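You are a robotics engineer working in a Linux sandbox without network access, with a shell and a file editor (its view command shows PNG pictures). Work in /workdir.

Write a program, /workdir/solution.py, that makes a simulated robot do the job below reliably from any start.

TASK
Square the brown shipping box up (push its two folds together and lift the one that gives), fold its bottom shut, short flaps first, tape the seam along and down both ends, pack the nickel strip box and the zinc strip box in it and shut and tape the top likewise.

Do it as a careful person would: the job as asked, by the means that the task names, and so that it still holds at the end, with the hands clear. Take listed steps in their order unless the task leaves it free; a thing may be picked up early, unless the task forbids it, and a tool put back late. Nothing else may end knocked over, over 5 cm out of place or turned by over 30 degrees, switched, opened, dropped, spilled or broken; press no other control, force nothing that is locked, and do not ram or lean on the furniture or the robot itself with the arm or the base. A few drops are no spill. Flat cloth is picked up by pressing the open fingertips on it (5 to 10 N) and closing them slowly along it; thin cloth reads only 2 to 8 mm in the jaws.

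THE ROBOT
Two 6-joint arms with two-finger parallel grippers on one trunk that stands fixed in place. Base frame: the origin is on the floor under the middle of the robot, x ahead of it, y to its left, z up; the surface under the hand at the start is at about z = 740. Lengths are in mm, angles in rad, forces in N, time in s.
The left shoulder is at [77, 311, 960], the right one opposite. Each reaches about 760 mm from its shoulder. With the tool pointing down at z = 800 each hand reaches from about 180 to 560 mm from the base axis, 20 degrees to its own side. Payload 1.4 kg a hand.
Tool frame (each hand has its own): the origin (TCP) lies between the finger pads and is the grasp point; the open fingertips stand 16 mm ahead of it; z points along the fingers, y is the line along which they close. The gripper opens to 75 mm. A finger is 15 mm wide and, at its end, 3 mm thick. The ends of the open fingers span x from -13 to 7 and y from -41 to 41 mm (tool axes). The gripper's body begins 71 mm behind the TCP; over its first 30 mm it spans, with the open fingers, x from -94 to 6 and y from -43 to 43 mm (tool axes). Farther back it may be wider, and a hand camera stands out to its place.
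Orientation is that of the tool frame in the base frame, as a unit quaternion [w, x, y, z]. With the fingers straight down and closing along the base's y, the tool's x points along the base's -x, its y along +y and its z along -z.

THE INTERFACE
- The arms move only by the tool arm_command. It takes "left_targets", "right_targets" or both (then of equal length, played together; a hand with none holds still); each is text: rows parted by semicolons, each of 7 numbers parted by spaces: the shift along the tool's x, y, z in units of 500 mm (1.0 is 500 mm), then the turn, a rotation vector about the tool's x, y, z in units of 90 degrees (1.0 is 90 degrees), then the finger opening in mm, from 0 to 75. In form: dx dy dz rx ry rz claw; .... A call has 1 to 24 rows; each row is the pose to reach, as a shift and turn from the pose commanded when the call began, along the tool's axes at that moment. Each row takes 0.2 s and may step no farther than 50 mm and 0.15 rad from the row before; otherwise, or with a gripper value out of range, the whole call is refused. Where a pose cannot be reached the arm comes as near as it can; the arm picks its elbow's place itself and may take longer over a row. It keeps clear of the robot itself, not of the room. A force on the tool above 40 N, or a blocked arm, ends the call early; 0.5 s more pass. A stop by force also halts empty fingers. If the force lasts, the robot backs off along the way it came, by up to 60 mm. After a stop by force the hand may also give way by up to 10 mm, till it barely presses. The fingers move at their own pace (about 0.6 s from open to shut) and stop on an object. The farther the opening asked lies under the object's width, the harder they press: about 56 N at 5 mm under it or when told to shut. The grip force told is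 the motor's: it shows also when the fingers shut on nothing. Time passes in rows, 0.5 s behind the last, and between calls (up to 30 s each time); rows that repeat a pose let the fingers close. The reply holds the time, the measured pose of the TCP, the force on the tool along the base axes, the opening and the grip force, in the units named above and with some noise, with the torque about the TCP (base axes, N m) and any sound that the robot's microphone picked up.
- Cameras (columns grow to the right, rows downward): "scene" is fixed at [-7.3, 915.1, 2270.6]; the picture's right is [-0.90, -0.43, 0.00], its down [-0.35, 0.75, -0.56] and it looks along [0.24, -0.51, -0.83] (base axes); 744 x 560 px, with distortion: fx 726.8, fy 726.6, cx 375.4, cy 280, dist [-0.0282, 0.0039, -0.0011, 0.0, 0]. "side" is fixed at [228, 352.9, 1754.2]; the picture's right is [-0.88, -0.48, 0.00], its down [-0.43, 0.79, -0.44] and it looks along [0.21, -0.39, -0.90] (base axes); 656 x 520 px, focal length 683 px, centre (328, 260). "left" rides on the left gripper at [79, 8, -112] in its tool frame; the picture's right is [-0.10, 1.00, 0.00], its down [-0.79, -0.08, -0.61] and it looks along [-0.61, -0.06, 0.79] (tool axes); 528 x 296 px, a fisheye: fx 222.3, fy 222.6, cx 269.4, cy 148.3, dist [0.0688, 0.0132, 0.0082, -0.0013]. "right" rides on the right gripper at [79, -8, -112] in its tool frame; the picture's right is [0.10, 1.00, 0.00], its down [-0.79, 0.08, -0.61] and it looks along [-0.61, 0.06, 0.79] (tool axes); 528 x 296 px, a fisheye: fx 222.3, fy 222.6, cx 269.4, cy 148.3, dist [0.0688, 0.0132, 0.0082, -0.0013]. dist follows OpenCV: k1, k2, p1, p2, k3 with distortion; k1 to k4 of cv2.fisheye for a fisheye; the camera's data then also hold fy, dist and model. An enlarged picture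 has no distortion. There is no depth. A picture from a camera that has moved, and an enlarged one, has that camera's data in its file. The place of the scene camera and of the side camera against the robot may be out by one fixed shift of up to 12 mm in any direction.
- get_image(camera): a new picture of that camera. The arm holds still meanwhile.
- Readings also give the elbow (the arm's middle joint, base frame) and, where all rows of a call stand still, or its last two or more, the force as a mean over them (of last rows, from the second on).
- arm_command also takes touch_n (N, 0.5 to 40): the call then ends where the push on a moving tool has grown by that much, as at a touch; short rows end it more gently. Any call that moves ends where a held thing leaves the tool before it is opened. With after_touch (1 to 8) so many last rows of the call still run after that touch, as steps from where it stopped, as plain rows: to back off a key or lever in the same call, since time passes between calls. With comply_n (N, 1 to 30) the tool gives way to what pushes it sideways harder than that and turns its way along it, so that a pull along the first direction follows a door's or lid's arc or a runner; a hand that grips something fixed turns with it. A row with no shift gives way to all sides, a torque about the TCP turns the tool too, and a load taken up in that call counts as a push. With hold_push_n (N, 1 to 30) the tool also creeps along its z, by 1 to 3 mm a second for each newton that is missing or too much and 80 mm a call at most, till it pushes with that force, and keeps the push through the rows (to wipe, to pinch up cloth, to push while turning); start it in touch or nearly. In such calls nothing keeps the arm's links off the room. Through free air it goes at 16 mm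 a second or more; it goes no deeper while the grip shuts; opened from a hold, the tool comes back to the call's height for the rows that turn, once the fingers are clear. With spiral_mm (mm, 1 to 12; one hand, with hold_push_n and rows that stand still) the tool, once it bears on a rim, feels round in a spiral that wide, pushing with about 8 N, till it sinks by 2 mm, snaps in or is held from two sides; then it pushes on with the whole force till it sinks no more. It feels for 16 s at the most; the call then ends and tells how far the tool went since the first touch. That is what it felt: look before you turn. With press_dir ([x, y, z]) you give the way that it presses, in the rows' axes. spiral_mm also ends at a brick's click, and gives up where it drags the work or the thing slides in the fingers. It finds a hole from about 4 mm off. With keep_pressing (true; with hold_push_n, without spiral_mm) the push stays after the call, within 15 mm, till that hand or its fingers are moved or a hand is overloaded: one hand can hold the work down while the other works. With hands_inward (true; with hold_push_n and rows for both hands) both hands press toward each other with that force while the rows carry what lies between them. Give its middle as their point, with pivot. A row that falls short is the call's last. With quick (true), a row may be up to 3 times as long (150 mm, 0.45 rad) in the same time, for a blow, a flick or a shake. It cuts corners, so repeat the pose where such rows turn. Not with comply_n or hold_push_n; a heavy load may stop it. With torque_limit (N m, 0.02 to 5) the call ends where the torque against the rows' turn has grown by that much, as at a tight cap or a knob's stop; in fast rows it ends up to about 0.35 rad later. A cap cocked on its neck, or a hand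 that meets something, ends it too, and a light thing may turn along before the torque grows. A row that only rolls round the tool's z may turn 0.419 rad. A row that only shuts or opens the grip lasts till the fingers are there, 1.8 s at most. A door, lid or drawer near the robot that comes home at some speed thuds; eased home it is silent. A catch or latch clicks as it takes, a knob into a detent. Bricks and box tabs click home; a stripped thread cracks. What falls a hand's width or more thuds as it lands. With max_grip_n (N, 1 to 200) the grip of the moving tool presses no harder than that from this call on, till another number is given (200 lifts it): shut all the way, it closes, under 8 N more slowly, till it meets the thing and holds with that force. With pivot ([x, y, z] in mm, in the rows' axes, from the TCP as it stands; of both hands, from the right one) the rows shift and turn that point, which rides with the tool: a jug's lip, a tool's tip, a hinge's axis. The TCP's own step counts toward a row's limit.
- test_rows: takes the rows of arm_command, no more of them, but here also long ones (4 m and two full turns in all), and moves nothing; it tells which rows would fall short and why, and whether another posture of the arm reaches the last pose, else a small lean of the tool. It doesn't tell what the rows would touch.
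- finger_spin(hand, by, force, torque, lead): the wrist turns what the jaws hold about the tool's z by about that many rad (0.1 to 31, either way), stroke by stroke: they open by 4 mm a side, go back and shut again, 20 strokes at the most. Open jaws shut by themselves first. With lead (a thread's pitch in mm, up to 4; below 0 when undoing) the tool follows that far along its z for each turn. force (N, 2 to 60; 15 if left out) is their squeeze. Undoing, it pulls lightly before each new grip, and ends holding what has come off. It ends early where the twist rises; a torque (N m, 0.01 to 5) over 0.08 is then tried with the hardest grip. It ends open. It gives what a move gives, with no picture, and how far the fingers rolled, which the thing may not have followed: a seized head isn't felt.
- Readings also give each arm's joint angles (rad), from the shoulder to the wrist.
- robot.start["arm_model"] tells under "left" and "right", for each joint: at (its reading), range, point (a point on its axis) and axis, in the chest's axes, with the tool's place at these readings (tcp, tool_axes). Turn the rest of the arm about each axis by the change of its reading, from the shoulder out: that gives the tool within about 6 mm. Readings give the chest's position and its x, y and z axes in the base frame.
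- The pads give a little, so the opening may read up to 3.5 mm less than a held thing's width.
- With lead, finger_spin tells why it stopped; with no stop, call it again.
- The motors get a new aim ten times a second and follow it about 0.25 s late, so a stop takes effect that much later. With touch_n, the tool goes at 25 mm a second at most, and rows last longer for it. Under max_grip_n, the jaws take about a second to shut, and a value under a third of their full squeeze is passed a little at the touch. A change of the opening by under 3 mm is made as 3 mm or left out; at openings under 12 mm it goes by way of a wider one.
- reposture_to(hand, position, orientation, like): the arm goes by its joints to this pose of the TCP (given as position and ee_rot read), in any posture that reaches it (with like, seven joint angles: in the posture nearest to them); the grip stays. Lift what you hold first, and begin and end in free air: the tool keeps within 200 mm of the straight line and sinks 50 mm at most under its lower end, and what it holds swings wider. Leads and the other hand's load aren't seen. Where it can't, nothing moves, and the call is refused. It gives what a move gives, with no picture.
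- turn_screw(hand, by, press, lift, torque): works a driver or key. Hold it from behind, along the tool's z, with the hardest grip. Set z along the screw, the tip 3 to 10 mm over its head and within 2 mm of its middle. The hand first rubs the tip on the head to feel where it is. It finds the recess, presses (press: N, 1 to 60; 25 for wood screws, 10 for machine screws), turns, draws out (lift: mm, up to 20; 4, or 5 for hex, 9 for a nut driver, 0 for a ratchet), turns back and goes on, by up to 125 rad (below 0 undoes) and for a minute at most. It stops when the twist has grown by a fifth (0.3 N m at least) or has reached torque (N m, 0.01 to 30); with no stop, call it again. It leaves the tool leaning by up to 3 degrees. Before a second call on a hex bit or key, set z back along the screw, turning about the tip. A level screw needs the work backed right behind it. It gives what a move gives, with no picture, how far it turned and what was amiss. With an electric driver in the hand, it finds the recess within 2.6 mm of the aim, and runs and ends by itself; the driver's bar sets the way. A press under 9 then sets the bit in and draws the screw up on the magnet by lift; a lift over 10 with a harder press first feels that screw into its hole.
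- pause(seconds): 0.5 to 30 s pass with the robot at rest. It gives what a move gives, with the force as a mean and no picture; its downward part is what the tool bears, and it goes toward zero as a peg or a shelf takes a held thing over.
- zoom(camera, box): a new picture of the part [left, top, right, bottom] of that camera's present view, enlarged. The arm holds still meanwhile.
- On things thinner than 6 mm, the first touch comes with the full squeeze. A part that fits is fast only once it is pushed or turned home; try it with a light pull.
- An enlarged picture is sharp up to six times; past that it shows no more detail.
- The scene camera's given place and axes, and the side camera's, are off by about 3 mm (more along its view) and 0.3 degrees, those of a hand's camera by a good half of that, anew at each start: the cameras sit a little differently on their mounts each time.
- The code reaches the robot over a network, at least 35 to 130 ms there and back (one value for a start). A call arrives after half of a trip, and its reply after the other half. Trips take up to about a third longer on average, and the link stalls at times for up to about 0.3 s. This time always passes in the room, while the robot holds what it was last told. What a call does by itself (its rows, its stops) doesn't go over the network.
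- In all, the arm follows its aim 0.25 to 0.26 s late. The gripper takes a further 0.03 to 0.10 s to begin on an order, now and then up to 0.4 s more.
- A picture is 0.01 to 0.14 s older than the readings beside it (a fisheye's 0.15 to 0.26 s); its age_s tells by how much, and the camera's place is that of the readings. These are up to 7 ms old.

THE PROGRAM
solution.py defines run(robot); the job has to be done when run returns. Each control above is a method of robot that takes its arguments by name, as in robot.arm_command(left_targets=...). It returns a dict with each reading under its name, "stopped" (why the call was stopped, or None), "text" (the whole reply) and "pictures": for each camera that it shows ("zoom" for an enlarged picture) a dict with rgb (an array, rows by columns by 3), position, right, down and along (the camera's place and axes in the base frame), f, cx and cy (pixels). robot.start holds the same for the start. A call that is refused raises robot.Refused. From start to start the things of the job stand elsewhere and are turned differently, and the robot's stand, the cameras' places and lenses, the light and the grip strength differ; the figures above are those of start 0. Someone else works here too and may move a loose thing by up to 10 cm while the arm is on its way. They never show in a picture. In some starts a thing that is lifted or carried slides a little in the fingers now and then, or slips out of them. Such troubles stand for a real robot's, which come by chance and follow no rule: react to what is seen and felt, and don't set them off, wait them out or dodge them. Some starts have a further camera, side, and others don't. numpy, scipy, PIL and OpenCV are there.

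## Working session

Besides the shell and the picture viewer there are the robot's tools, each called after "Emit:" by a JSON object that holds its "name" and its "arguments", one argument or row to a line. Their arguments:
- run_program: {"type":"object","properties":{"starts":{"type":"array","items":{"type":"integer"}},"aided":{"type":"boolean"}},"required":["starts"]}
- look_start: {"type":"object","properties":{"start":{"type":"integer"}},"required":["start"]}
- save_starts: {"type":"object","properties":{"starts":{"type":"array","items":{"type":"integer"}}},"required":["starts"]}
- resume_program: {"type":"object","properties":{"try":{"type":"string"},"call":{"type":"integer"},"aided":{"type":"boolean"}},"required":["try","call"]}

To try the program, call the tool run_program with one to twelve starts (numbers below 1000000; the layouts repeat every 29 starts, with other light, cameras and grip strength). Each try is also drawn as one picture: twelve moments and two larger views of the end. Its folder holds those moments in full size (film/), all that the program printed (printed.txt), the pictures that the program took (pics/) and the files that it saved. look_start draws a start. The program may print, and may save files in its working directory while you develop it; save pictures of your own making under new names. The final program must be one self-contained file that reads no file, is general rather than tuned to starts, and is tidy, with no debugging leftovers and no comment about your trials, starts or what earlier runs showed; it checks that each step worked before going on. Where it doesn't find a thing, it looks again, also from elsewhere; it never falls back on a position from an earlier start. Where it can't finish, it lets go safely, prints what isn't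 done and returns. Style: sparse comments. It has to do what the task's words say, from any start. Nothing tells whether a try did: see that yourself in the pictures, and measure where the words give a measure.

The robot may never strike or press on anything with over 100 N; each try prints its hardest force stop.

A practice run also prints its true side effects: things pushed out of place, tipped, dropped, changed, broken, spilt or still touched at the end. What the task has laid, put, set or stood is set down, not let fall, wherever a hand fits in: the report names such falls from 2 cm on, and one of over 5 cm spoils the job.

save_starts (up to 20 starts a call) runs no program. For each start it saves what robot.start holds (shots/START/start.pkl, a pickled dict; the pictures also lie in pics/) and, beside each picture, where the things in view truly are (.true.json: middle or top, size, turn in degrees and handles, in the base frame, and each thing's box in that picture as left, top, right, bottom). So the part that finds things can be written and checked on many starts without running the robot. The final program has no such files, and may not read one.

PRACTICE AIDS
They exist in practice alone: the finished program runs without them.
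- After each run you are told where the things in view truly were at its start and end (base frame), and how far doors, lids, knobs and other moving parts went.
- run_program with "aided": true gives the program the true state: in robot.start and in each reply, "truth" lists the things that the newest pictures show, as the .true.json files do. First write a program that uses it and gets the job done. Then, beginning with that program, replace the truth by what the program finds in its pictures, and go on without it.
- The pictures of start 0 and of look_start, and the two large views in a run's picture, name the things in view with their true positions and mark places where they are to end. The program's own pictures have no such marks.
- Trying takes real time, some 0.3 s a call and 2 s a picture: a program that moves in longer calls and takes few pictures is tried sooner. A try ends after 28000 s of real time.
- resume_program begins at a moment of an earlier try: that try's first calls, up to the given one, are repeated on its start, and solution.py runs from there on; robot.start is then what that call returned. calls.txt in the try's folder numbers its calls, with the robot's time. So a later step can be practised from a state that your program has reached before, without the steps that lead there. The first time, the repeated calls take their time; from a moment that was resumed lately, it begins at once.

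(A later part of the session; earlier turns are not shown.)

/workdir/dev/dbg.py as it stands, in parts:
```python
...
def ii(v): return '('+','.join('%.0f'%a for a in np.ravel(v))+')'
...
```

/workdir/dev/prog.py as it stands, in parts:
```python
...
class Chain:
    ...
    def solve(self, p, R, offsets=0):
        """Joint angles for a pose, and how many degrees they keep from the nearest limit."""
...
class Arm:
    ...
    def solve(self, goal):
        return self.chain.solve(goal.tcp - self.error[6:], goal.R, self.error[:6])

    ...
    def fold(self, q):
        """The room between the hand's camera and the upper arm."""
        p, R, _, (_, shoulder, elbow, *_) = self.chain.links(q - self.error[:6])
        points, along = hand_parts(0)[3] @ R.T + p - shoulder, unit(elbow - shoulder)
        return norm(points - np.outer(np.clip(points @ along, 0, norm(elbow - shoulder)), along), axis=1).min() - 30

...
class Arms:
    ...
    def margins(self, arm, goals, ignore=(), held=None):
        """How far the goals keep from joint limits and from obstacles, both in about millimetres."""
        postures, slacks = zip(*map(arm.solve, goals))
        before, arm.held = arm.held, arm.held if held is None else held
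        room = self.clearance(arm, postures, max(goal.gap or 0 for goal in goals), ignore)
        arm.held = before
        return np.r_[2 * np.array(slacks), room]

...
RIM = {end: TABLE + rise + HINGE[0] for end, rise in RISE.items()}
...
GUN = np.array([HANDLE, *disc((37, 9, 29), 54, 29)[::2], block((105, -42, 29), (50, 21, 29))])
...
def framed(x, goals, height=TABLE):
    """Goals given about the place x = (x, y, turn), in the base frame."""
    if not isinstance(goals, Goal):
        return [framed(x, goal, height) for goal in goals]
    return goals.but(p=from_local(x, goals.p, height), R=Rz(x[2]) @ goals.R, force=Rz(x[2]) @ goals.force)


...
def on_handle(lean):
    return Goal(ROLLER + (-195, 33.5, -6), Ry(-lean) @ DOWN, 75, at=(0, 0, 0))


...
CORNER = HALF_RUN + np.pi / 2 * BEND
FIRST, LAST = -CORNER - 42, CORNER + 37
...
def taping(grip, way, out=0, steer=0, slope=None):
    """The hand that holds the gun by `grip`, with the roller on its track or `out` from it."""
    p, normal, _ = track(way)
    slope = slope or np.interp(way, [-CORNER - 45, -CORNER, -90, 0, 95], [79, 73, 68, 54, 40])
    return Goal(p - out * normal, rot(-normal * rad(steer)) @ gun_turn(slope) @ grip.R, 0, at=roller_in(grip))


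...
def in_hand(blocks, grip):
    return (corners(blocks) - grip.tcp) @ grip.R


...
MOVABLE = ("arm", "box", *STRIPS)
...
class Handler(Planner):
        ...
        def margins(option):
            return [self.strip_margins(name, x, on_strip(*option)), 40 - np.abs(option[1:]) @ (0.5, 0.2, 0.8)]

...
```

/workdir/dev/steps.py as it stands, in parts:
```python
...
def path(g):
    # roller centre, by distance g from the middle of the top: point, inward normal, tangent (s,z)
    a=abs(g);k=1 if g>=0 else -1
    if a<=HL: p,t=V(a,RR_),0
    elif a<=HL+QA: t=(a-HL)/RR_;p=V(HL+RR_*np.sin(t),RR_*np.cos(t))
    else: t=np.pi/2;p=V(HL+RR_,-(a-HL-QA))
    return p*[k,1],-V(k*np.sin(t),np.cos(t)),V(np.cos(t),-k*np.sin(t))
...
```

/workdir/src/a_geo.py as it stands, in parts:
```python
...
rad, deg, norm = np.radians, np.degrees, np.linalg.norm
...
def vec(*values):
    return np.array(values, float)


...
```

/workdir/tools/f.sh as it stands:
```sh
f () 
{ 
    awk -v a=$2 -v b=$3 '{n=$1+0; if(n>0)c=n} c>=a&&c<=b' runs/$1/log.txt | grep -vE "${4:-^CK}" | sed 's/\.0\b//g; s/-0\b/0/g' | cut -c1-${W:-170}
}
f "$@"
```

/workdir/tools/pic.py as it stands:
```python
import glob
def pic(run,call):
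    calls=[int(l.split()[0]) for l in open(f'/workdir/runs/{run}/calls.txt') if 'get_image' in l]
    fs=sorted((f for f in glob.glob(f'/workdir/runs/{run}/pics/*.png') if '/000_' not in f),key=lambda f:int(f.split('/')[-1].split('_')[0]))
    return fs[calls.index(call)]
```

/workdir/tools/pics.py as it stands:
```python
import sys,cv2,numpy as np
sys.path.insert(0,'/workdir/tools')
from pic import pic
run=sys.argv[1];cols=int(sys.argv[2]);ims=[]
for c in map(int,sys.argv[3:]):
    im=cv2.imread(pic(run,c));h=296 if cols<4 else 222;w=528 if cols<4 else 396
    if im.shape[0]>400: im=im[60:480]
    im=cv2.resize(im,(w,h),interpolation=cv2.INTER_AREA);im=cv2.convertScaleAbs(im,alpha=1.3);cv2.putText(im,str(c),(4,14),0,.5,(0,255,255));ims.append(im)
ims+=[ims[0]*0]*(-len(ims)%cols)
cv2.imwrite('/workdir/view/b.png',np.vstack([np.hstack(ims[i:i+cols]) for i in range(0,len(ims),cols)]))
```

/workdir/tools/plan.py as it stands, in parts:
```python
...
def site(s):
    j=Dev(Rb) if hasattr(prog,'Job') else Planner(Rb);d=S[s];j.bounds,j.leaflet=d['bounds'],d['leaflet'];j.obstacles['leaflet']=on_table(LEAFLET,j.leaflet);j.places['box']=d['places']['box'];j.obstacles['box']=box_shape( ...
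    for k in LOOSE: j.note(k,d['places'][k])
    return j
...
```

View /workdir/view/b.png

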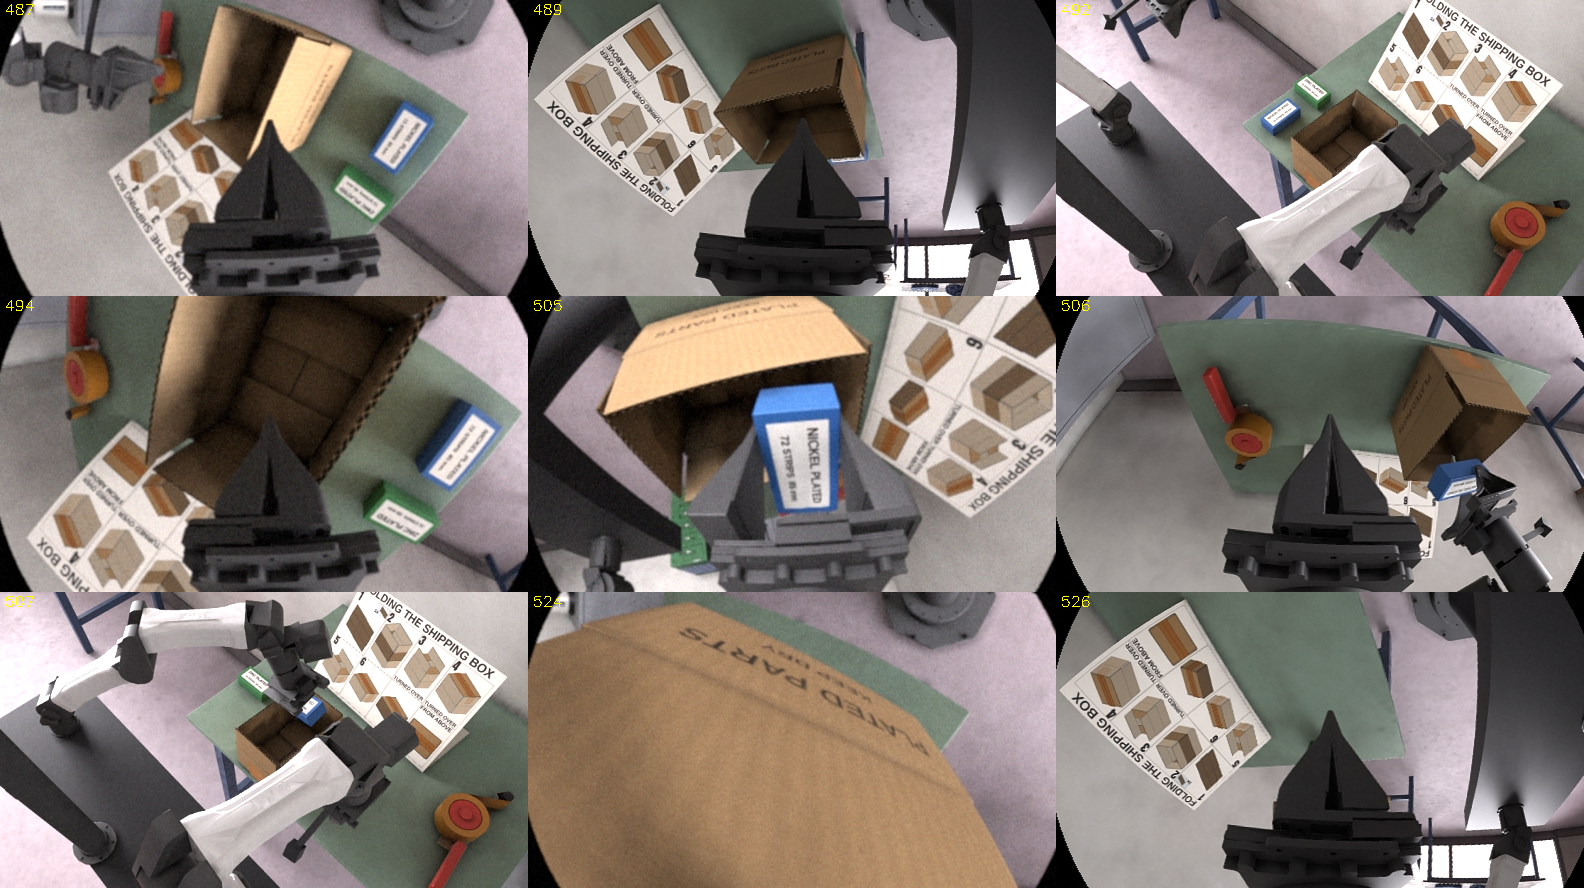

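View /workdir/runs/113_start150/film.png

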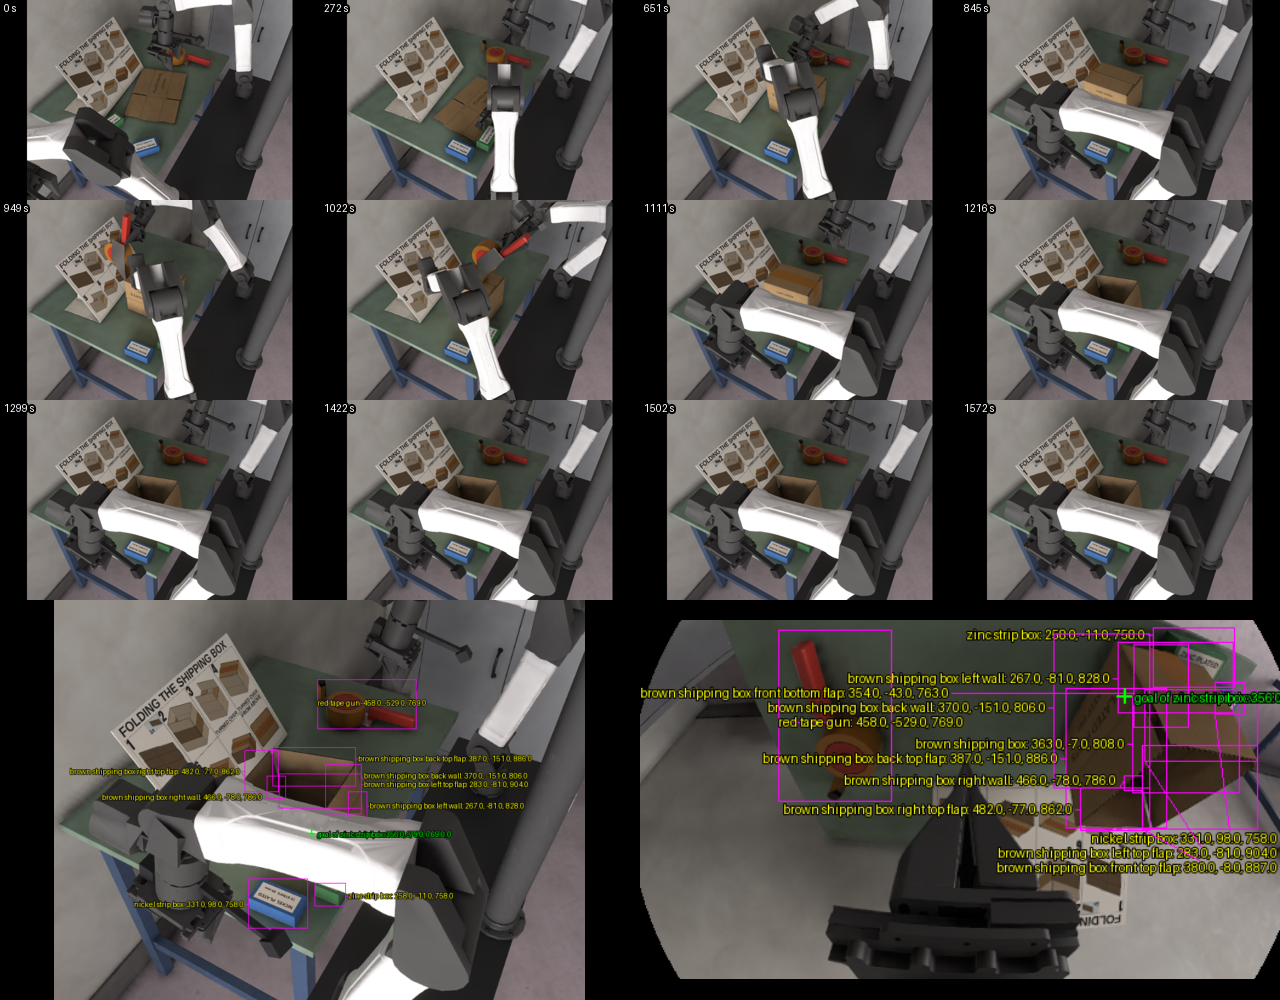

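```bash
cd /workdir; cat > tools/calls.sh <<'E'
#!/bin/bash
awk -v a=$2 -v b=$3 '$1>=a&&$1<=b{k=substr($4,1,1); printf "%s%s ", (k=="a"?"":$1), (k=="a"?".":k)}' /workdir/runs/$1/calls.txt | sed 's/\. /./g'; echo
E
chmod +x tools/calls.sh; tools/calls.sh 113_start150 380 790; grep -n -i -v -E "arm_command$|get_image$|pause$|reposture_to$" runs/113_start150/calls.txt | head
```

```text
..382g 383g 384g ..........395g .397g ..400g ..403g 404g 405g ..........416g .418g ..421g ..424g 425g 426g ..429p 430g 431g 432g ....437g 438g .440g 441g ..444g ....449g 450g 451g .453g 454g 455g ..........466g 467g 468g ......475g 476g 477g ..480g 481g 482g ...........494g 495g 496g ......503g 504g 505g ......512g 513g 514g ......521g 522g 523g ......530g 531g 532g ......539g 540g 541g ......548g 549g 550g .......558g 559g 560g ..........571g 572g 573g ......580g 581g 582g ...............598g .600g ..603g ..606g 607g 608g ......................................647g .649g ..652g .654g .656g ..659g .661g .663g ..666g .668g .670g ..673g .675g .677g ..680g .682g .684g ..687g .689g .691g ..694g .696g .698g ..701g .703g .705g ..708g .710g .712g ..715g .717g .719g ..722g .724g .726g ..729g .731g .733g ..736g .738g .740g ..743g .745g .747g ..750g .752g .754g ..757g .759g .761g ..764g .766g .768g ..771g .773g .775g ..778g .780g .782g ..785g ..
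```

```bash
cd /workdir; tools/calls.sh 113_start150 40 380; grep -hE "stow|^\{" runs/1[01]*_start{5,34,63,92,121}/log.txt runs/09*_start{5,34,63,92,121}/log.txt 2>/dev/null | cut -c1-220; cat tools/plan.py | head -40
```

```text
40g .42g .44g .46g ..49g .51g 52g .54g ............67g 68g ..71g .................89g 90g 91g .....97g .99g ..102g .104g 105g .107g ...............123g 124g 125g ........134r .136g 137r .139g ..142g .144g 145g .147g .............161g 162g 163g ........172p ........181p ..184g .186g ..189g .191g 192g 193g ........202g .204g ..207g ..210g 211g 212g ...216p 217p ..220g .222g ..225g .227g 228g 229g ......236g .238g ..241g ..244g 245g 246g ...250p 251p 252p 253p 254p .256g 257g 258g .260p 261g 262g 263g ....268g 269g .271g 272g ..275g ....280g 281g 282g .284g 285g 286g ..........297g 298g 299g ......306g 307g 308g ........317g 318g 319g .321g 322g 323g .325g 326g 327g .329g 330g 331g ......338g 339g 340g .342g 343g 344g .346g 347g 348g .350g 351g 352g .354g 355g 356g .358g 359g 360g .............374g .376g ..379g .
{'flat': '(392,-75,-9)', 'bottom flaps': '(344,-83,81)', 'top flaps': '(365,0,90)', 'bottom': '(401,-152,-1,31,30)', 'top': '(395,-145,7,32,61)', 'landing': '(385,-76,0)'}
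57 stow nickel (335.0,90.0,0.0) 0 [28.7 84.8 49.0]
74 stow zinc (560.0,115.0,0.0) 10 [0.77 23.0 24.0]
107 stow zinc (560.0,115.0,0.0) 10 [-0.15 23.0 24.0]
481 stow zinc (335.0,90.0,0.0) 10 [81.4 163.8 49.0]
{'flat': '(392,-75,-9)', 'bottom flaps': '(344,-83,81)', 'top flaps': '(365,0,90)', 'bottom': '(403,-156,-3,29)', 'top': '(402,-30,17,16)', 'landing': '(385,-78,0)'}
57 stow nickel (335.0,90.0,0.0) 0 [28.8 85.1 49.0]
74 stow zinc (560.0,115.0,0.0) 10 [0.67 23.0 24.0]
107 stow zinc (560.0,115.0,0.0) 10 [-1.65 23.0 24.0]
482 stow zinc (435.0,90.0,0.0) 10 [79.0 64.9 49.0]
{'flat': '(392,-72,-9)', 'bottom flaps': '(342,-83,81)', 'top flaps': '(365,-40,90)', 'bottom': '(406,-172,-5,30,42)', 'top': '(407,-62,14,16,39)', 'landing': '(385,-86,0)'}
57 stow nickel (335.0,90.0,0.0) 0 [27.6 82.5 49.0] 70.0 40.0
72 stow zinc (560.0,115.0,90.0) 0 [24.9 6.6 0.00] 36.6 17.9
104 stow zinc (560.0,115.0,90.0) -10 [16.2 6.6 0.00] 36.6 17.9
{'flat': '(393,-76,-11)', 'bottom flaps': '(346,-91,79)', 'top flaps': '(365,-40,90)', 'bottom': '(403,-162,-3,31,42)', 'top': '(415,-85,10,15,40)', 'landing': '(385,-81,0)'}
57 stow nickel (335.0,90.0,0.0) 0 [34.2 82.7 49.0]
73 stow zinc (560.0,115.0,90.0) 0 [21.6 2.37 0.00]
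105 stow zinc (560.0,115.0,90.0) -10 [17.8 2.37 0.00]
import sys;sys.path.insert(0,'/workdir/dev')
from dbg import *
class Rb: start=pickle.load(open('/workdir/shots/0/start.pkl','rb'))
S=pickle.load(open('/workdir/dev/sites.pkl','rb'))
def site(s):
    j=Dev(Rb) if hasattr(prog,'Job') else Planner(Rb);d=S[s];j.bounds,j.leaflet=d['bounds'],d['leaflet'];j.obstacles['leaflet']=on_table(LEAFLET,j.leaflet);j.places['box']=d['places']['box'];j.obstacles['box']=box_shape('side',j.places['box'])
    for k in LOOSE: j.note(k,d['places'][k])
    return j
def low(m):
    v=[np.min(a) for a in m];k=int(np.argmin(v));return '%.0f#%d.%d'%(v[k],k,np.argmin(m[k]))
if __name__=='__main__':
  for s in map(int,sys.argv[1:]):
    j=site(s);t=time.time();j.plan_sites();T=j.sites;A=j.work_area()
    print(s,ii(T['flat']),ii(T['bottom flaps'][:2]),low(j.squaring_margins(np.r_[T['flat'],T['bottom flaps'][:2]])),'|',ii(T['top flaps']),low(j.short_flap_margins(T['top flaps'],'top')),*['| '+ii(T[e])+' '+low(j.sealing_margins(T[e],e)) for e in RIM],'|',ii([distance(corners(j.obstacles[k]),A).min() for k in STRIPS]),'%.0fs'%(time.time()-t))
```

```bash
cd /workdir; python3 tools/pics.py 113_start150 4 51 52 54 67 68 71 89 91 104 105 107 123 125 136 144 145 147 161 163 184
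```

```text
(no output)
```

View /workdir/view/b.png

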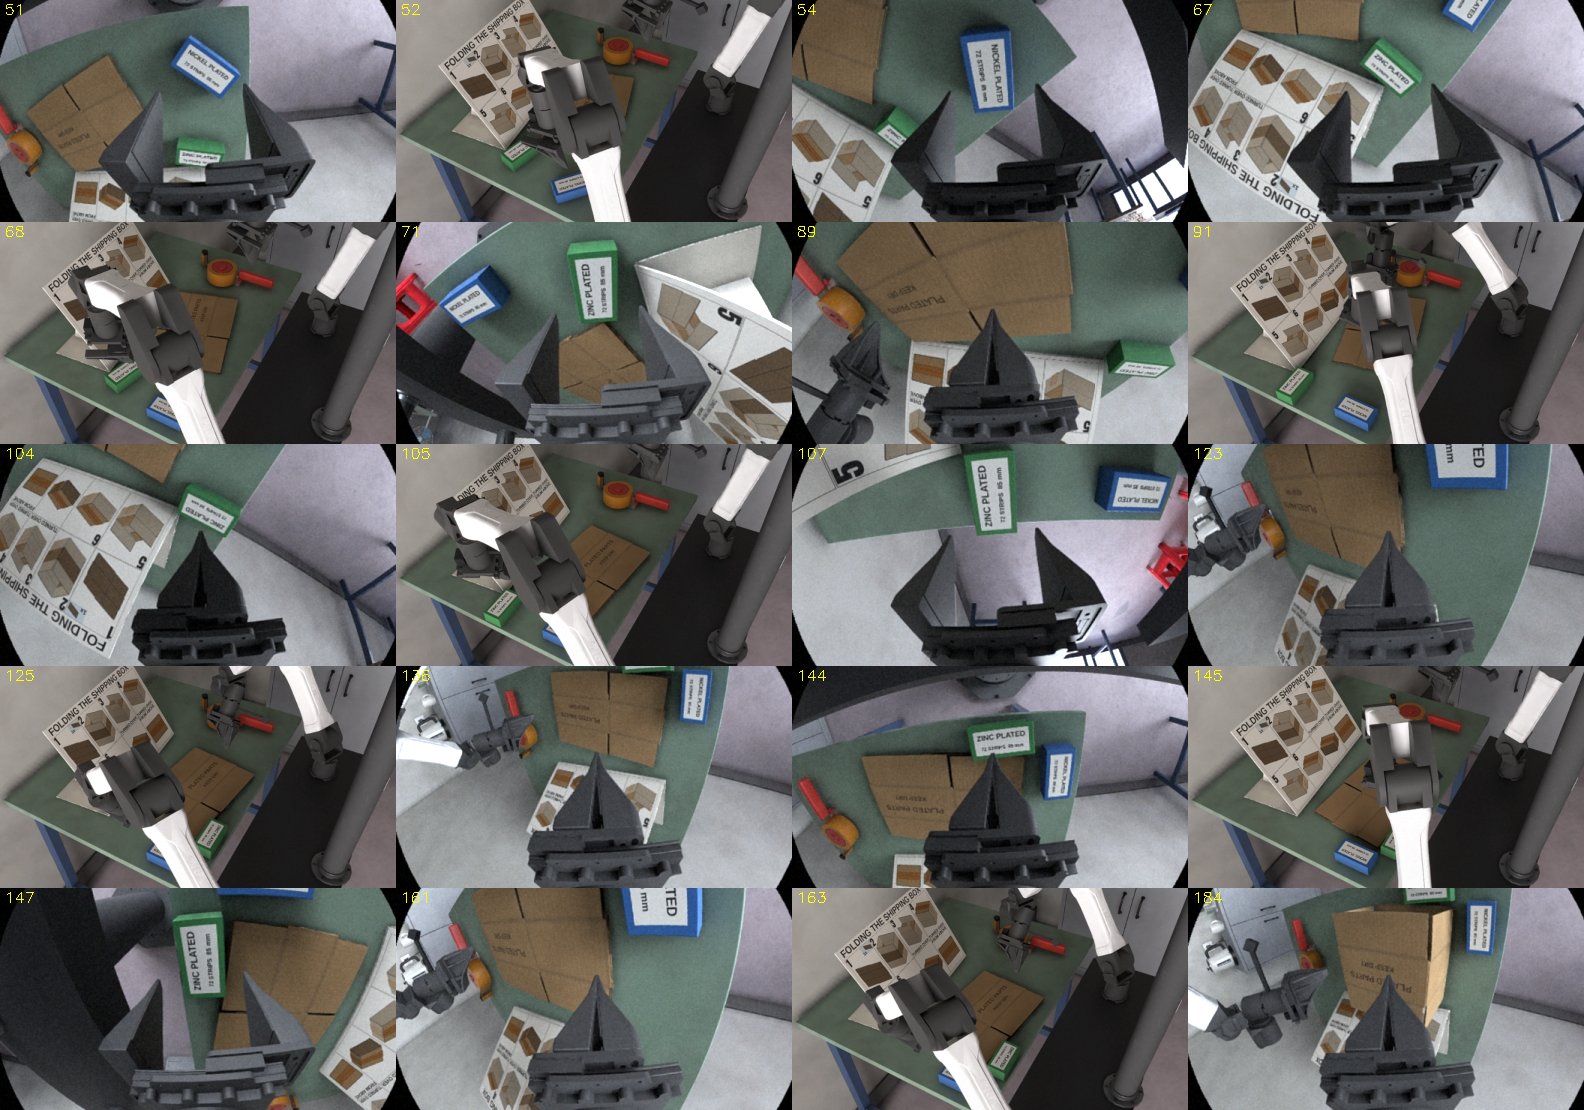

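View /workdir/runs/113_start146/film.png

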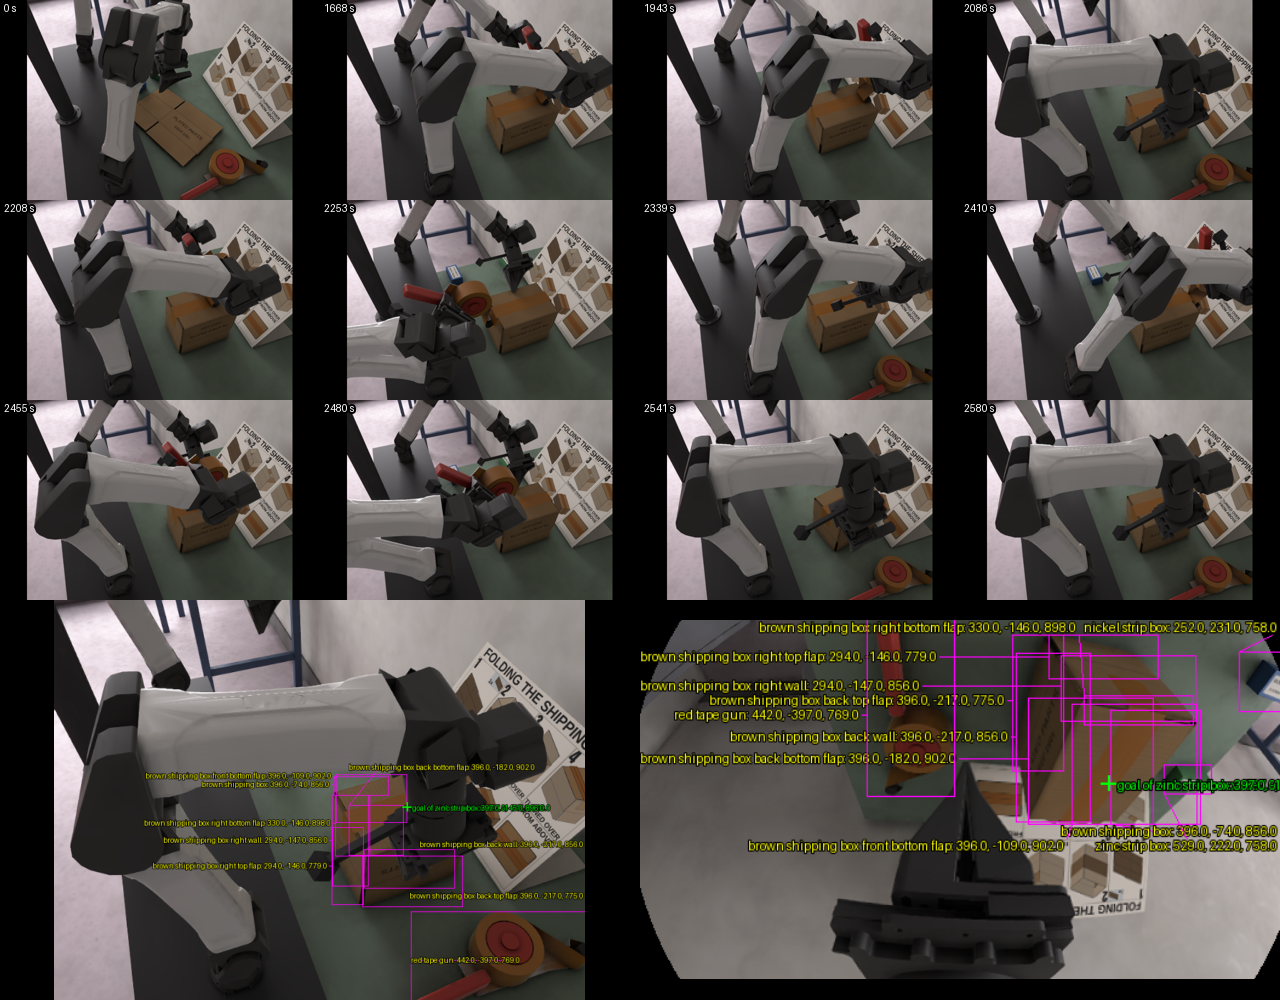

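```bash
cd /workdir; tools/calls.sh 113_start146 150 900 | sed -E 's/([0-9]+)g [0-9]+g [0-9]+g/\1G/g'; grep -hE "^\{" runs/1[01]*_start{1,30,59,88,117}/log.txt runs/09*_start{1,30,59,88,117}/log.txt 2>/dev/null | cut -c1-220
```

```text
150g ..153g .....159r ..162g 163g ..166g .....172g 173g ..176g .............190G ..........203g .205g ..208g .210g 211g .213g ..............228G ........239p ........248p ..251g .253g ..256g .258G ........269g ..272g ..275g ..278G ...284p 285p ..288g .290g ..293g .295G ......304g .306g ..309g ..312G ...318G .322p 323G ....330g 331g .333g 334g ..337g ........346g 347g .349g 350g ..353g ....358G .362G ..........375G ......384G ...........398G ......407G ......416G ......425G ......434G ......443G ......452G ......461G ......470G ....477G .....................501g .503g ..506g ..509G ..........522g .524g ..527g ..530G ..535p 536G ....543g 544g .546g 547g ..550g ....555G .559G ..........572G .....580G ...........594G ......603G ......612G ......621G ......630G ......639G ......648G ......657G ......666G ...672G .........684G ...............702g .704g ..707g ..710G ..........723g .725g ..728g ..731G .........743g .745g ..748g ..751G .........763g .765g ..768g ..771G ..776p 777G ....784g 785g .787g 788g ..791g ...795G .799G ..........812G ......821G ..826G ......835G .....843G ......852G ......861G ......870G ......879G ......888G ......897G .
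{'flat': '(386,88,3)', 'bottom flaps': '(328,-33,93)', 'top flaps': '(365,-80,90)', 'bottom': '(392,-137,4,29,43)', 'top': '(393,60,18,25,31)', 'landing': '(385,-68,0)'}
{'flat': '(387,87,3)', 'bottom flaps': '(338,-38,93)', 'top flaps': '(365,-80,90)', 'bottom': '(392,-143,2,27)', 'top': '(393,-24,21,14)', 'landing': '(385,-72,0)'}
{'flat': '(387,87,3)', 'bottom flaps': '(331,-33,93)', 'top flaps': '(365,-80,90)', 'bottom': '(393,-136,4,30,42)', 'top': '(399,-43,20,19,36)', 'landing': '(385,-68,0)'}
{'flat': '(388,88,3)', 'bottom flaps': '(320,-25,93)', 'top flaps': '(365,-80,90)', 'bottom': '(394,-141,3,30,42)', 'top': '(399,-45,19,17,36)', 'landing': '(385,-70,0)'}
{'flat': '(388,92,4)', 'bottom flaps': '(311,-19,94)', 'top flaps': '(365,-80,90)', 'bottom': '(395,-142,4,32,43)', 'top': '(401,-50,18,16,38)', 'landing': '(385,-71,0)'}
```

```bash
cd /workdir; tools/calls.sh 113_start146 900 1769 | sed -E 's/([0-9]+)g [0-9]+g [0-9]+g/\1G/g' | fold -w 220; python3 tools/pics.py 113_start146 4 470 471 477 478 672 673 684 685 501 503 702 704
```

```text
......906G ......915G ..920G ...................942g .944g ..947g ..950G ..........963g .965g ..968g ..971G ..976p 977G ....984g 985g .987g 988g ..991g ....996G .1000G ..........1013G ...1019G ......1028G .....1036G ....
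..1045G ......1054G ......1063G ......1072G ......1081G ......1090G ......1099G ......1108G ...1114G .......1124G ............1139g .1141g ..1144g ..1147G ..........1160g .1162g ..1165g ..1168G .........1180g .1182g ..11
85g ..1188G ..1193p 1194G ....1201g 1202g .1204g 1205g ..1208g ....1213G .1217G ..........1230G .....1238G ......1247G .....1255G ......1264G ......1273G ......1282G ......1291G ......1300G ......1309G ......1318G ......
.1328G ....................1351g .1353g ..1356g ..1359G ..........1372g .1374g ..1377g ..1380G ..1385p 1386G ....1393g 1394g .1396g 1397g ..1400g ....1405G .1409G ..........1422G ......1431G ......1440G .....1448G ......
1457G ......1466G ......1475G ......1484G ......1493G ......1502G ......1511G .......1521G ...................1543g .1545g ..1548g ..1551G ...........1565g .1567g ..1570g ..1573G ..1578p 1579G ....1586g 1587g .1589g 1590
g ..1593g ....1598G .1602G ..........1615G ....1622G ......1631G .....1639G ......1648G ......1657G ......1666G ......1675G ......1684G ......1693G ......1702G ......1711G ...1717G ....................1740g .1742g ..1745
g ..1748G ...........1762g .1764g ..1767g ..
```

View /workdir/view/b.png

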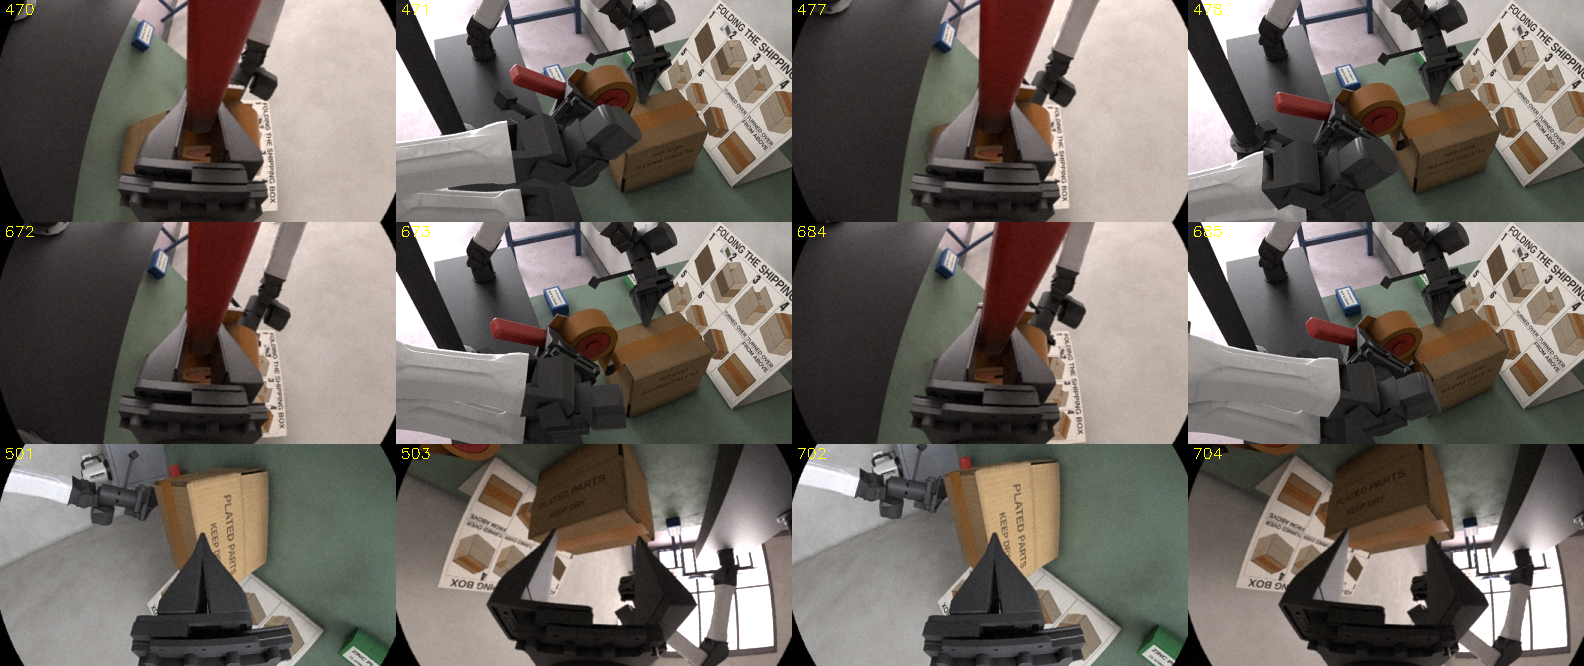

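```bash
cd /workdir; time python3 tools/plan.py 1 4 5 8 15 18 19 2 0 25; tools/f.sh 112_start127 330 420 | grep -v "box bottom" | head -40
```

```text
1 (388,93,4) (317,-25) 19#7.5 | (365,80,90) 54#2.0 | (391,-152,-0,29) 26#6.0 | (394,42,20,13) 7#3.0 | (-31,-60) 23s
4 (393,41,2) (307,-44) 27#7.5 | (365,80,90) 54#2.0 | (397,-169,-3,29) 26#6.0 | (399,37,19,13) 7#3.0 | (-8,-55) 24s
5 (394,-65,-2) (332,-68) 30#7.5 | (365,-80,90) 54#3.0 | (404,-189,-6,29) 26#6.0 | (399,-35,17,14) 6#3.15 | (-23,-37) 24s
8 (393,57,4) (308,-36) 25#7.5 | (365,80,90) 54#2.0 | (398,-170,-3,29) 26#6.0 | (401,-39,17,14) 7#3.15 | (-27,-29) 25s
15 (398,-17,-8) (338,-89) 29#7.5 | (365,-80,90) 54#3.0 | (398,-171,-3,29) 26#6.0 | (424,-93,10,18) 10#3.0 | (-31,-37) 27s
18 (393,19,-1) (304,-52) 29#7.5 | (365,80,90) 54#2.0 | (399,-175,-4,29) 26#6.0 | (410,-61,14,16) 8#3.0 | (40,-30) 24s
19 (370,17,0) (335,-69) 14#0.0 | (365,80,90) 48#0.0 | (390,-200,-10,22) 17#3.8 | (380,68,22,15) -4#3.8 | (20,-60) 25s
2 (397,10,-5) (341,-82) 28#7.5 | (365,80,90) 54#2.0 | (405,-190,-7,29) 26#6.0 | (452,-171,-0,22) 11#3.0 | (-49,8) 24s
0 (407,-79,-10) (389,-126) 26#7.5 | (392,-101,88) 47#1.0 | (411,-190,-6,29) 25#6.0 | (452,-173,-1,22) 12#3.0 | (24,-33) 26s
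25 (438,-122,-7) (419,-132) 18#7.6 | (445,-83,87) 50#3.0 | (441,-180,-5,22) 18#0.0 | (452,-173,-1,22) 12#3.0 | (-6,-21) 26s
332 rolled 52 10 82.2 true(-80,-1,13) err(-2,2,-8) raw(-7,-13,-5) box(2,4,0) seen 0.9 (4,3,6,0) sight 1 54
  ! slack -2 right (275,-166,872) (53,-89,159,45,92,121)
  ! slack -2 right (275,-168,872) (54,-89,159,45,93,121)
  ! slack -1 right (277,-170,875) (5,-89,158,52,45,101)
339 ** reach right row 1 (row 1: joint 2, 6 at its end (1 is at the shoulder); short by 22 mm and 0.105 rad) [('(4,-89,156,47,42,100)', 121, 54), ('(4,-89,156,47,42,100)'
342 ** snap, rip 
343 land 140.7 (-100,-12.3,-15.1) 3.6 true(-117,-5,-26) err(17,-7,11) raw(11,-23,9) box(10,4,4) seen 0.9 (3,3,6,0) sight 0.6 16 nap, rip
351 TROUBLE the roller has left the seam
352 ** snap 
358 down (4.5,-5.5,7.5) (0.6,0.2,0)
     T front(424,-107,856) yaw -167 tilt 90 shear 89 B 90/90/90/90 T 0/0/1/0
369 site bottom (406.1,-196.2,-7.4,28.9) -57.1 21.5
  ! slack -6 right (460,-295,930) (-15,52,49,88,46,-31)
374 confirm (-1,-2.6,0.1) 0.95 [[57 62] [53 58] [63 63]]
378 pinch 68.9 (439.4,-178.1,14)
382 swing (406.1,-196.2,-7.4,820) 1.03 (-5.5,-1.7,-5.5)
     T front(411,-121,856) yaw 177 tilt 90 shear 89 B 90/90/90/90 T 0/0/0/1
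392 site bottom (406.1,-196.2,-7.4,28.9) -20.5 21.5
397 confirm (-1,-1.8,0.5) 0.93 [[58 65] [57 60] [53 56]]
401 pinch 69.2 (406.4,-193.4,-2)
402 swing (406.1,-196.2,-7.4,820) 0.67 (-5.2,0.7,-1.7)
     T front(421,-120,856) yaw 174 tilt 90 shear 89 B 90/90/90/90 T 0/0/0/1
412 site bottom (406.1,-196.2,-7.4,28.9) 20.1 21.5
412 STEP seal bottom
417 confirm (-2.5,-1.4,0.5) 0.93 [[62 74] [72 76] [91 92]]
real	4m8.017s
user	4m6.779s
sys	0m0.095s
```

```bash
cd /workdir; cat > tools/wall.py <<'E'
import sys;sys.path.insert(0,'/workdir/tools')
from plan import *
def show(j,x,end,ways=((FIRST,8),(-CORNER,15),(-95,13),(0,0),(82,0),(99,9),(CORNER,9),(CORNER+15,0),(LAST,0))):
    a=j.right;grip=on_handle(x[3])
    for w,o in ways:
        g=framed(x,taping(grip,w,o),RIM[end]);q,s=a.solve(g);c=a.chain
        wr=g.tcp+g.R@c.R.T@(c.wrist-c.p)-c.points[0]
        print('%5.0f'%w,'wrist',ii(wr),'r %.0f'%norm(wr[:2]),'q',ii(deg(q)),'slack %.0f'%s,'room',ii(j.margins(a,[g],("table","gun",*MOVABLE),in_hand(GUN,grip))[1:]),'fold %.0f'%a.fold(q))
if __name__=='__main__':
    j=site(1);print(ii(deg(j.right.chain.low)),ii(deg(j.right.chain.high)),j.leaflet,j.bounds)
    for x in ((391,-152,0,29),(394,-141,3,30),(405,-190,-7,29),(394,-40,18,20),(394,40,20,13)):
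        print(x);show(j,vec(*x),'bottom')
E
python3 tools/wall.py
```

```text
(-148,-88,2,-88,2,-118) (173,118,175,88,178,118) [555. -80.  -2.] [[ 160 -540]
 [ 700  295]]
(391, -152, 0, 29)
 -168 wrist (441,-13,177) r 441 q (-2,37,67,67,29,87) slack 21 room (26) fold 206
 -126 wrist (425,-13,217) r 425 q (-2,31,68,67,29,87) slack 21 room (44) fold 206
  -95 wrist (371,-13,243) r 371 q (-2,17,82,63,28,86) slack 25 room (95) fold 204
    0 wrist (219,-13,209) r 219 q (-3,-20,128,42,27,84) slack 25 room (173) fold 178
   82 wrist (95,-13,181) r 96 q (-8,-55,148,50,24,77) slack 22 room (86) fold 119
   99 wrist (72,-13,184) r 73 q (-10,-61,147,59,22,73) slack 20 room (78) fold 114
  126 wrist (46,-13,158) r 48 q (-15,-66,152,72,20,59) slack 16 room (42) fold 85
  141 wrist (55,-13,143) r 56 q (-13,-67,156,63,21,66) slack 19 room (36) fold 80
  163 wrist (55,-13,121) r 56 q (-13,-69,161,60,21,66) slack 14 room (29) fold 64
(394, -141, 3, 30)
 -168 wrist (452,5,180) r 452 q (1,40,61,71,30,85) slack 17 room (22) fold 204
 -126 wrist (435,4,220) r 435 q (1,34,62,71,29,85) slack 17 room (41) fold 204
  -95 wrist (381,1,246) r 381 q (0,20,78,66,29,85) slack 22 room (92) fold 203
    0 wrist (229,-7,211) r 229 q (-2,-17,125,44,27,82) slack 25 room (175) fold 177
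   82 wrist (105,-13,183) r 105 q (-7,-51,146,52,23,73) slack 21 room (87) fold 117
   99 wrist (82,-14,186) r 83 q (-10,-56,145,61,22,67) slack 20 room (79) fold 111
  126 wrist (56,-16,160) r 58 q (-16,-59,150,75,19,51) slack 13 room (43) fold 78
  141 wrist (65,-15,145) r 66 q (-13,-60,154,65,20,58) slack 18 room (38) fold 74
  163 wrist (65,-15,123) r 66 q (-13,-61,159,61,20,58) slack 16 room (30) fold 59
(405, -190, -7, 29)
 -168 wrist (435,-63,177) r 439 q (-8,36,69,66,29,87) slack 22 room (10) fold 207
 -126 wrist (419,-61,217) r 423 q (-8,30,69,66,29,87) slack 22 room (29) fold 207
  -95 wrist (365,-54,243) r 369 q (-8,16,83,62,28,87) slack 26 room (80) fold 206
    0 wrist (214,-36,209) r 217 q (-9,-21,128,40,28,86) slack 26 room (168) fold 180
   82 wrist (91,-21,181) r 94 q (-13,-57,149,48,25,81) slack 23 room (95) fold 122
   99 wrist (68,-18,184) r 71 q (-15,-63,148,56,24,78) slack 22 room (86) fold 119
  126 wrist (43,-15,158) r 45 q (-19,-70,153,67,21,68) slack 18 room (49) fold 93
  141 wrist (51,-16,143) r 54 q (-17,-70,157,59,22,73) slack 18 room (46) fold 86
  163 wrist (51,-16,121) r 54 q (-17,-73,162,56,22,73) slack 13 room (37) fold 70
(394, -40, 18, 20)
 -168 wrist (495,138,151) r 514 q (16,64,24,87,20,83) slack -5 room (35) fold 195
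 -126 wrist (482,134,191) r 500 q (16,60,24,86,19,83) slack -3 room (50) fold 195
  -95 wrist (433,118,219) r 448 q (15,38,57,71,19,82) slack 14 room (95) fold 194
    0 wrist (293,73,187) r 302 q (14,1,115,39,18,79) slack 16 room (166) fold 166
   82 wrist (180,36,163) r 183 q (11,-28,143,33,16,73) slack 14 room (87) fold 115
   99 wrist (158,29,167) r 161 q (10,-34,145,38,15,71) slack 13 room (78) fold 109
  126 wrist (133,21,141) r 135 q (9,-39,152,41,14,66) slack 12 room (44) fold 85
  141 wrist (142,24,126) r 144 q (10,-36,154,33,15,68) slack 13 room (39) fold 78
  163 wrist (142,24,104) r 144 q (10,-34,159,26,15,68) slack 13 room (32) fold 64
(394, 40, 20, 13)
 -168 wrist (503,225,131) r 551 q (24,68,24,61,14,106) slack -5 room (38) fold 228
 -126 wrist (492,221,171) r 539 q (24,63,24,61,15,106) slack -3 room (54) fold 228
  -95 wrist (445,204,199) r 489 q (25,41,59,43,15,107) slack 11 room (98) fold 223
    0 wrist (312,155,170) r 348 q (26,7,117,3,18,108) slack 10 room (170) fold 191
   82 wrist (202,116,149) r 233 q (30,-18,148,-16,21,108) slack 10 room (67) fold 148
   99 wrist (182,108,154) r 211 q (31,-24,151,-15,22,108) slack 10 room (44) fold 145
  126 wrist (157,99,128) r 186 q (32,-28,160,-21,24,110) slack 8 room (20) fold 125
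  141 wrist (166,102,113) r 195 q (32,-22,161,-27,23,109) slack 9 room (28) fold 116
  163 wrist (166,102,91) r 195 q (32,-16,164,-36,23,109) slack 9 room (28) fold 102
```

```bash
cd /workdir; for s in 147 149 144; do echo == $s; tools/calls.sh 113_start$s 45 1200 | sed -E 's/([0-9]+)g [0-9]+g [0-9]+g/\1G/g; s/[0-9]+g \.[0-9]+g \.\.([0-9]+)g/F\1/g; s/(\.{5,6}[0-9]+G ){2,}/~/g' | fold -w 220; done
```

```text
== 147
.46g ..49g .51g 52g .54g ....59g 60g .62g 63g .65g ............78g 79g .81g .............95G .....F108 ..111G ........122p ........131p ..F139 .141G ........F157 ..160G ...166p 167p ..F175 .177G ......F191 ..194G ...200G
 .204p 205G ....212g 213g .215g 216g ..219g ...223G .227G ....~..254G .....~...........354G .........366r ..........F382 ..385G .......................................F432 .434g .436g 437g .439g ....444G .........F461 .4
63g ..466g 467g ..470g ......477G .........F494 .496g .F503 .505G ......F519 ..522G ...528p 529p ..F537 .539G ......F553 .555G ......F569 ..572G ...578p 579p 580p 581p 582p 583p .585G .589p 590G ....597g 598g .600g 601g 
..604g ...608G .612G ....~...640G ..........653G ............F673 ..676G ..........F694 ..697G .........F714 ..717G ..722p 723G ....730g 731g .733g 734g ..737g ...741G .745G ....~..772G .....~...855G ..........868G .....
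.............F894 ..897G .........F914 ..917G .........F934 ..937G ..942p 943G ....950g 951g .953g 954g ..957g ...961G .965G ....~.....~...1079G ..........1092G .................F1117 .1119g 1120g .1122g 1123g ..1126g ..
......1135g 1136g ..
== 149
.46g ..49g .51g 52g .54g ............67g 68g .70g ..............85G .....F98 ..101G ........112p ........121p ..F129 .131G ........142g ..145g ..148g ..151G ...157p 158p ..F166 .168G ......F182 ..185G ...191G ..196p 197G
 ......F211 .F218 ..221G ....................F249 ..252G ...258p 259G ......F273 ..276G ...........F295 ..298G .........F315 ..318G ...324p 325G ....332g 333g .335g 336g ..339g ........348g 349g .351g 352g ..355g ....360
G .364G ....~...392G ~....479G ....~................F525 ..528G ......................................F574 .576g .578g 579g .581g ......588G .........F605 .607g ..610g 611g ..614g ......621G .........F638 .640g .F647 .64
9G ...655p ....F665 .667G ......F681 ..684G ...690p 691p ..F699 .701G ......F715 .717G ......F731 ..734G ...740p 741p 742p 743p 744p 745p 746p 747p 748p 749p 750p 751p 752p 753p 754p 755p 756p 757p 758p 759p 760p 761p 76
2p 763p 764p 765p 766p 767p 768p 769p 770p 771p 772p 773p 774p 775p 776p .778G .782p 783G ....790g 791g .793g 794g ..797g ....802G .806G ....~..842G .....~.......929G ..........942G ................F966 .968g 969g .971g 
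972g ..975g ........984g 985g ..
== 144
.46g ..49g .51g 52g .54g ............67g 68g .70g ...............86G .....F99 .101g 102g .104g ............117g 118g ..121g .............135G .....F148 .150g 151g ..154g .....160g 161g .163g 164g .166g .............180G 
........191p ........200p ..F208 .210G ........F226 ..229G ...235p 236p ..F244 .246G ......F260 ..263G ...269G .273p 274G ....281g 282g .284g 285g ..288g ....293G .297G ..........310G .......320G .....~...403G ....~.....
............F450 ..453G ........................................F501 .503g .505g 506g .508g 509g ..512g ............525g 526g .528g ....533G .........F550 .552g .554g 555g .557g .....563G .........F580 .582g .F589 .591G 
......F605 ..608G ...614p 615p ..F623 .625G ......F639 .641G ......F655 ..658G ...664p 665p 666p 667p 668p 669p .671G .675p 676G ....683g 684g .686g 687g ..690g ....695G .699G ....~.....~..........819G ..................
..F847 .849g 850g ..
```

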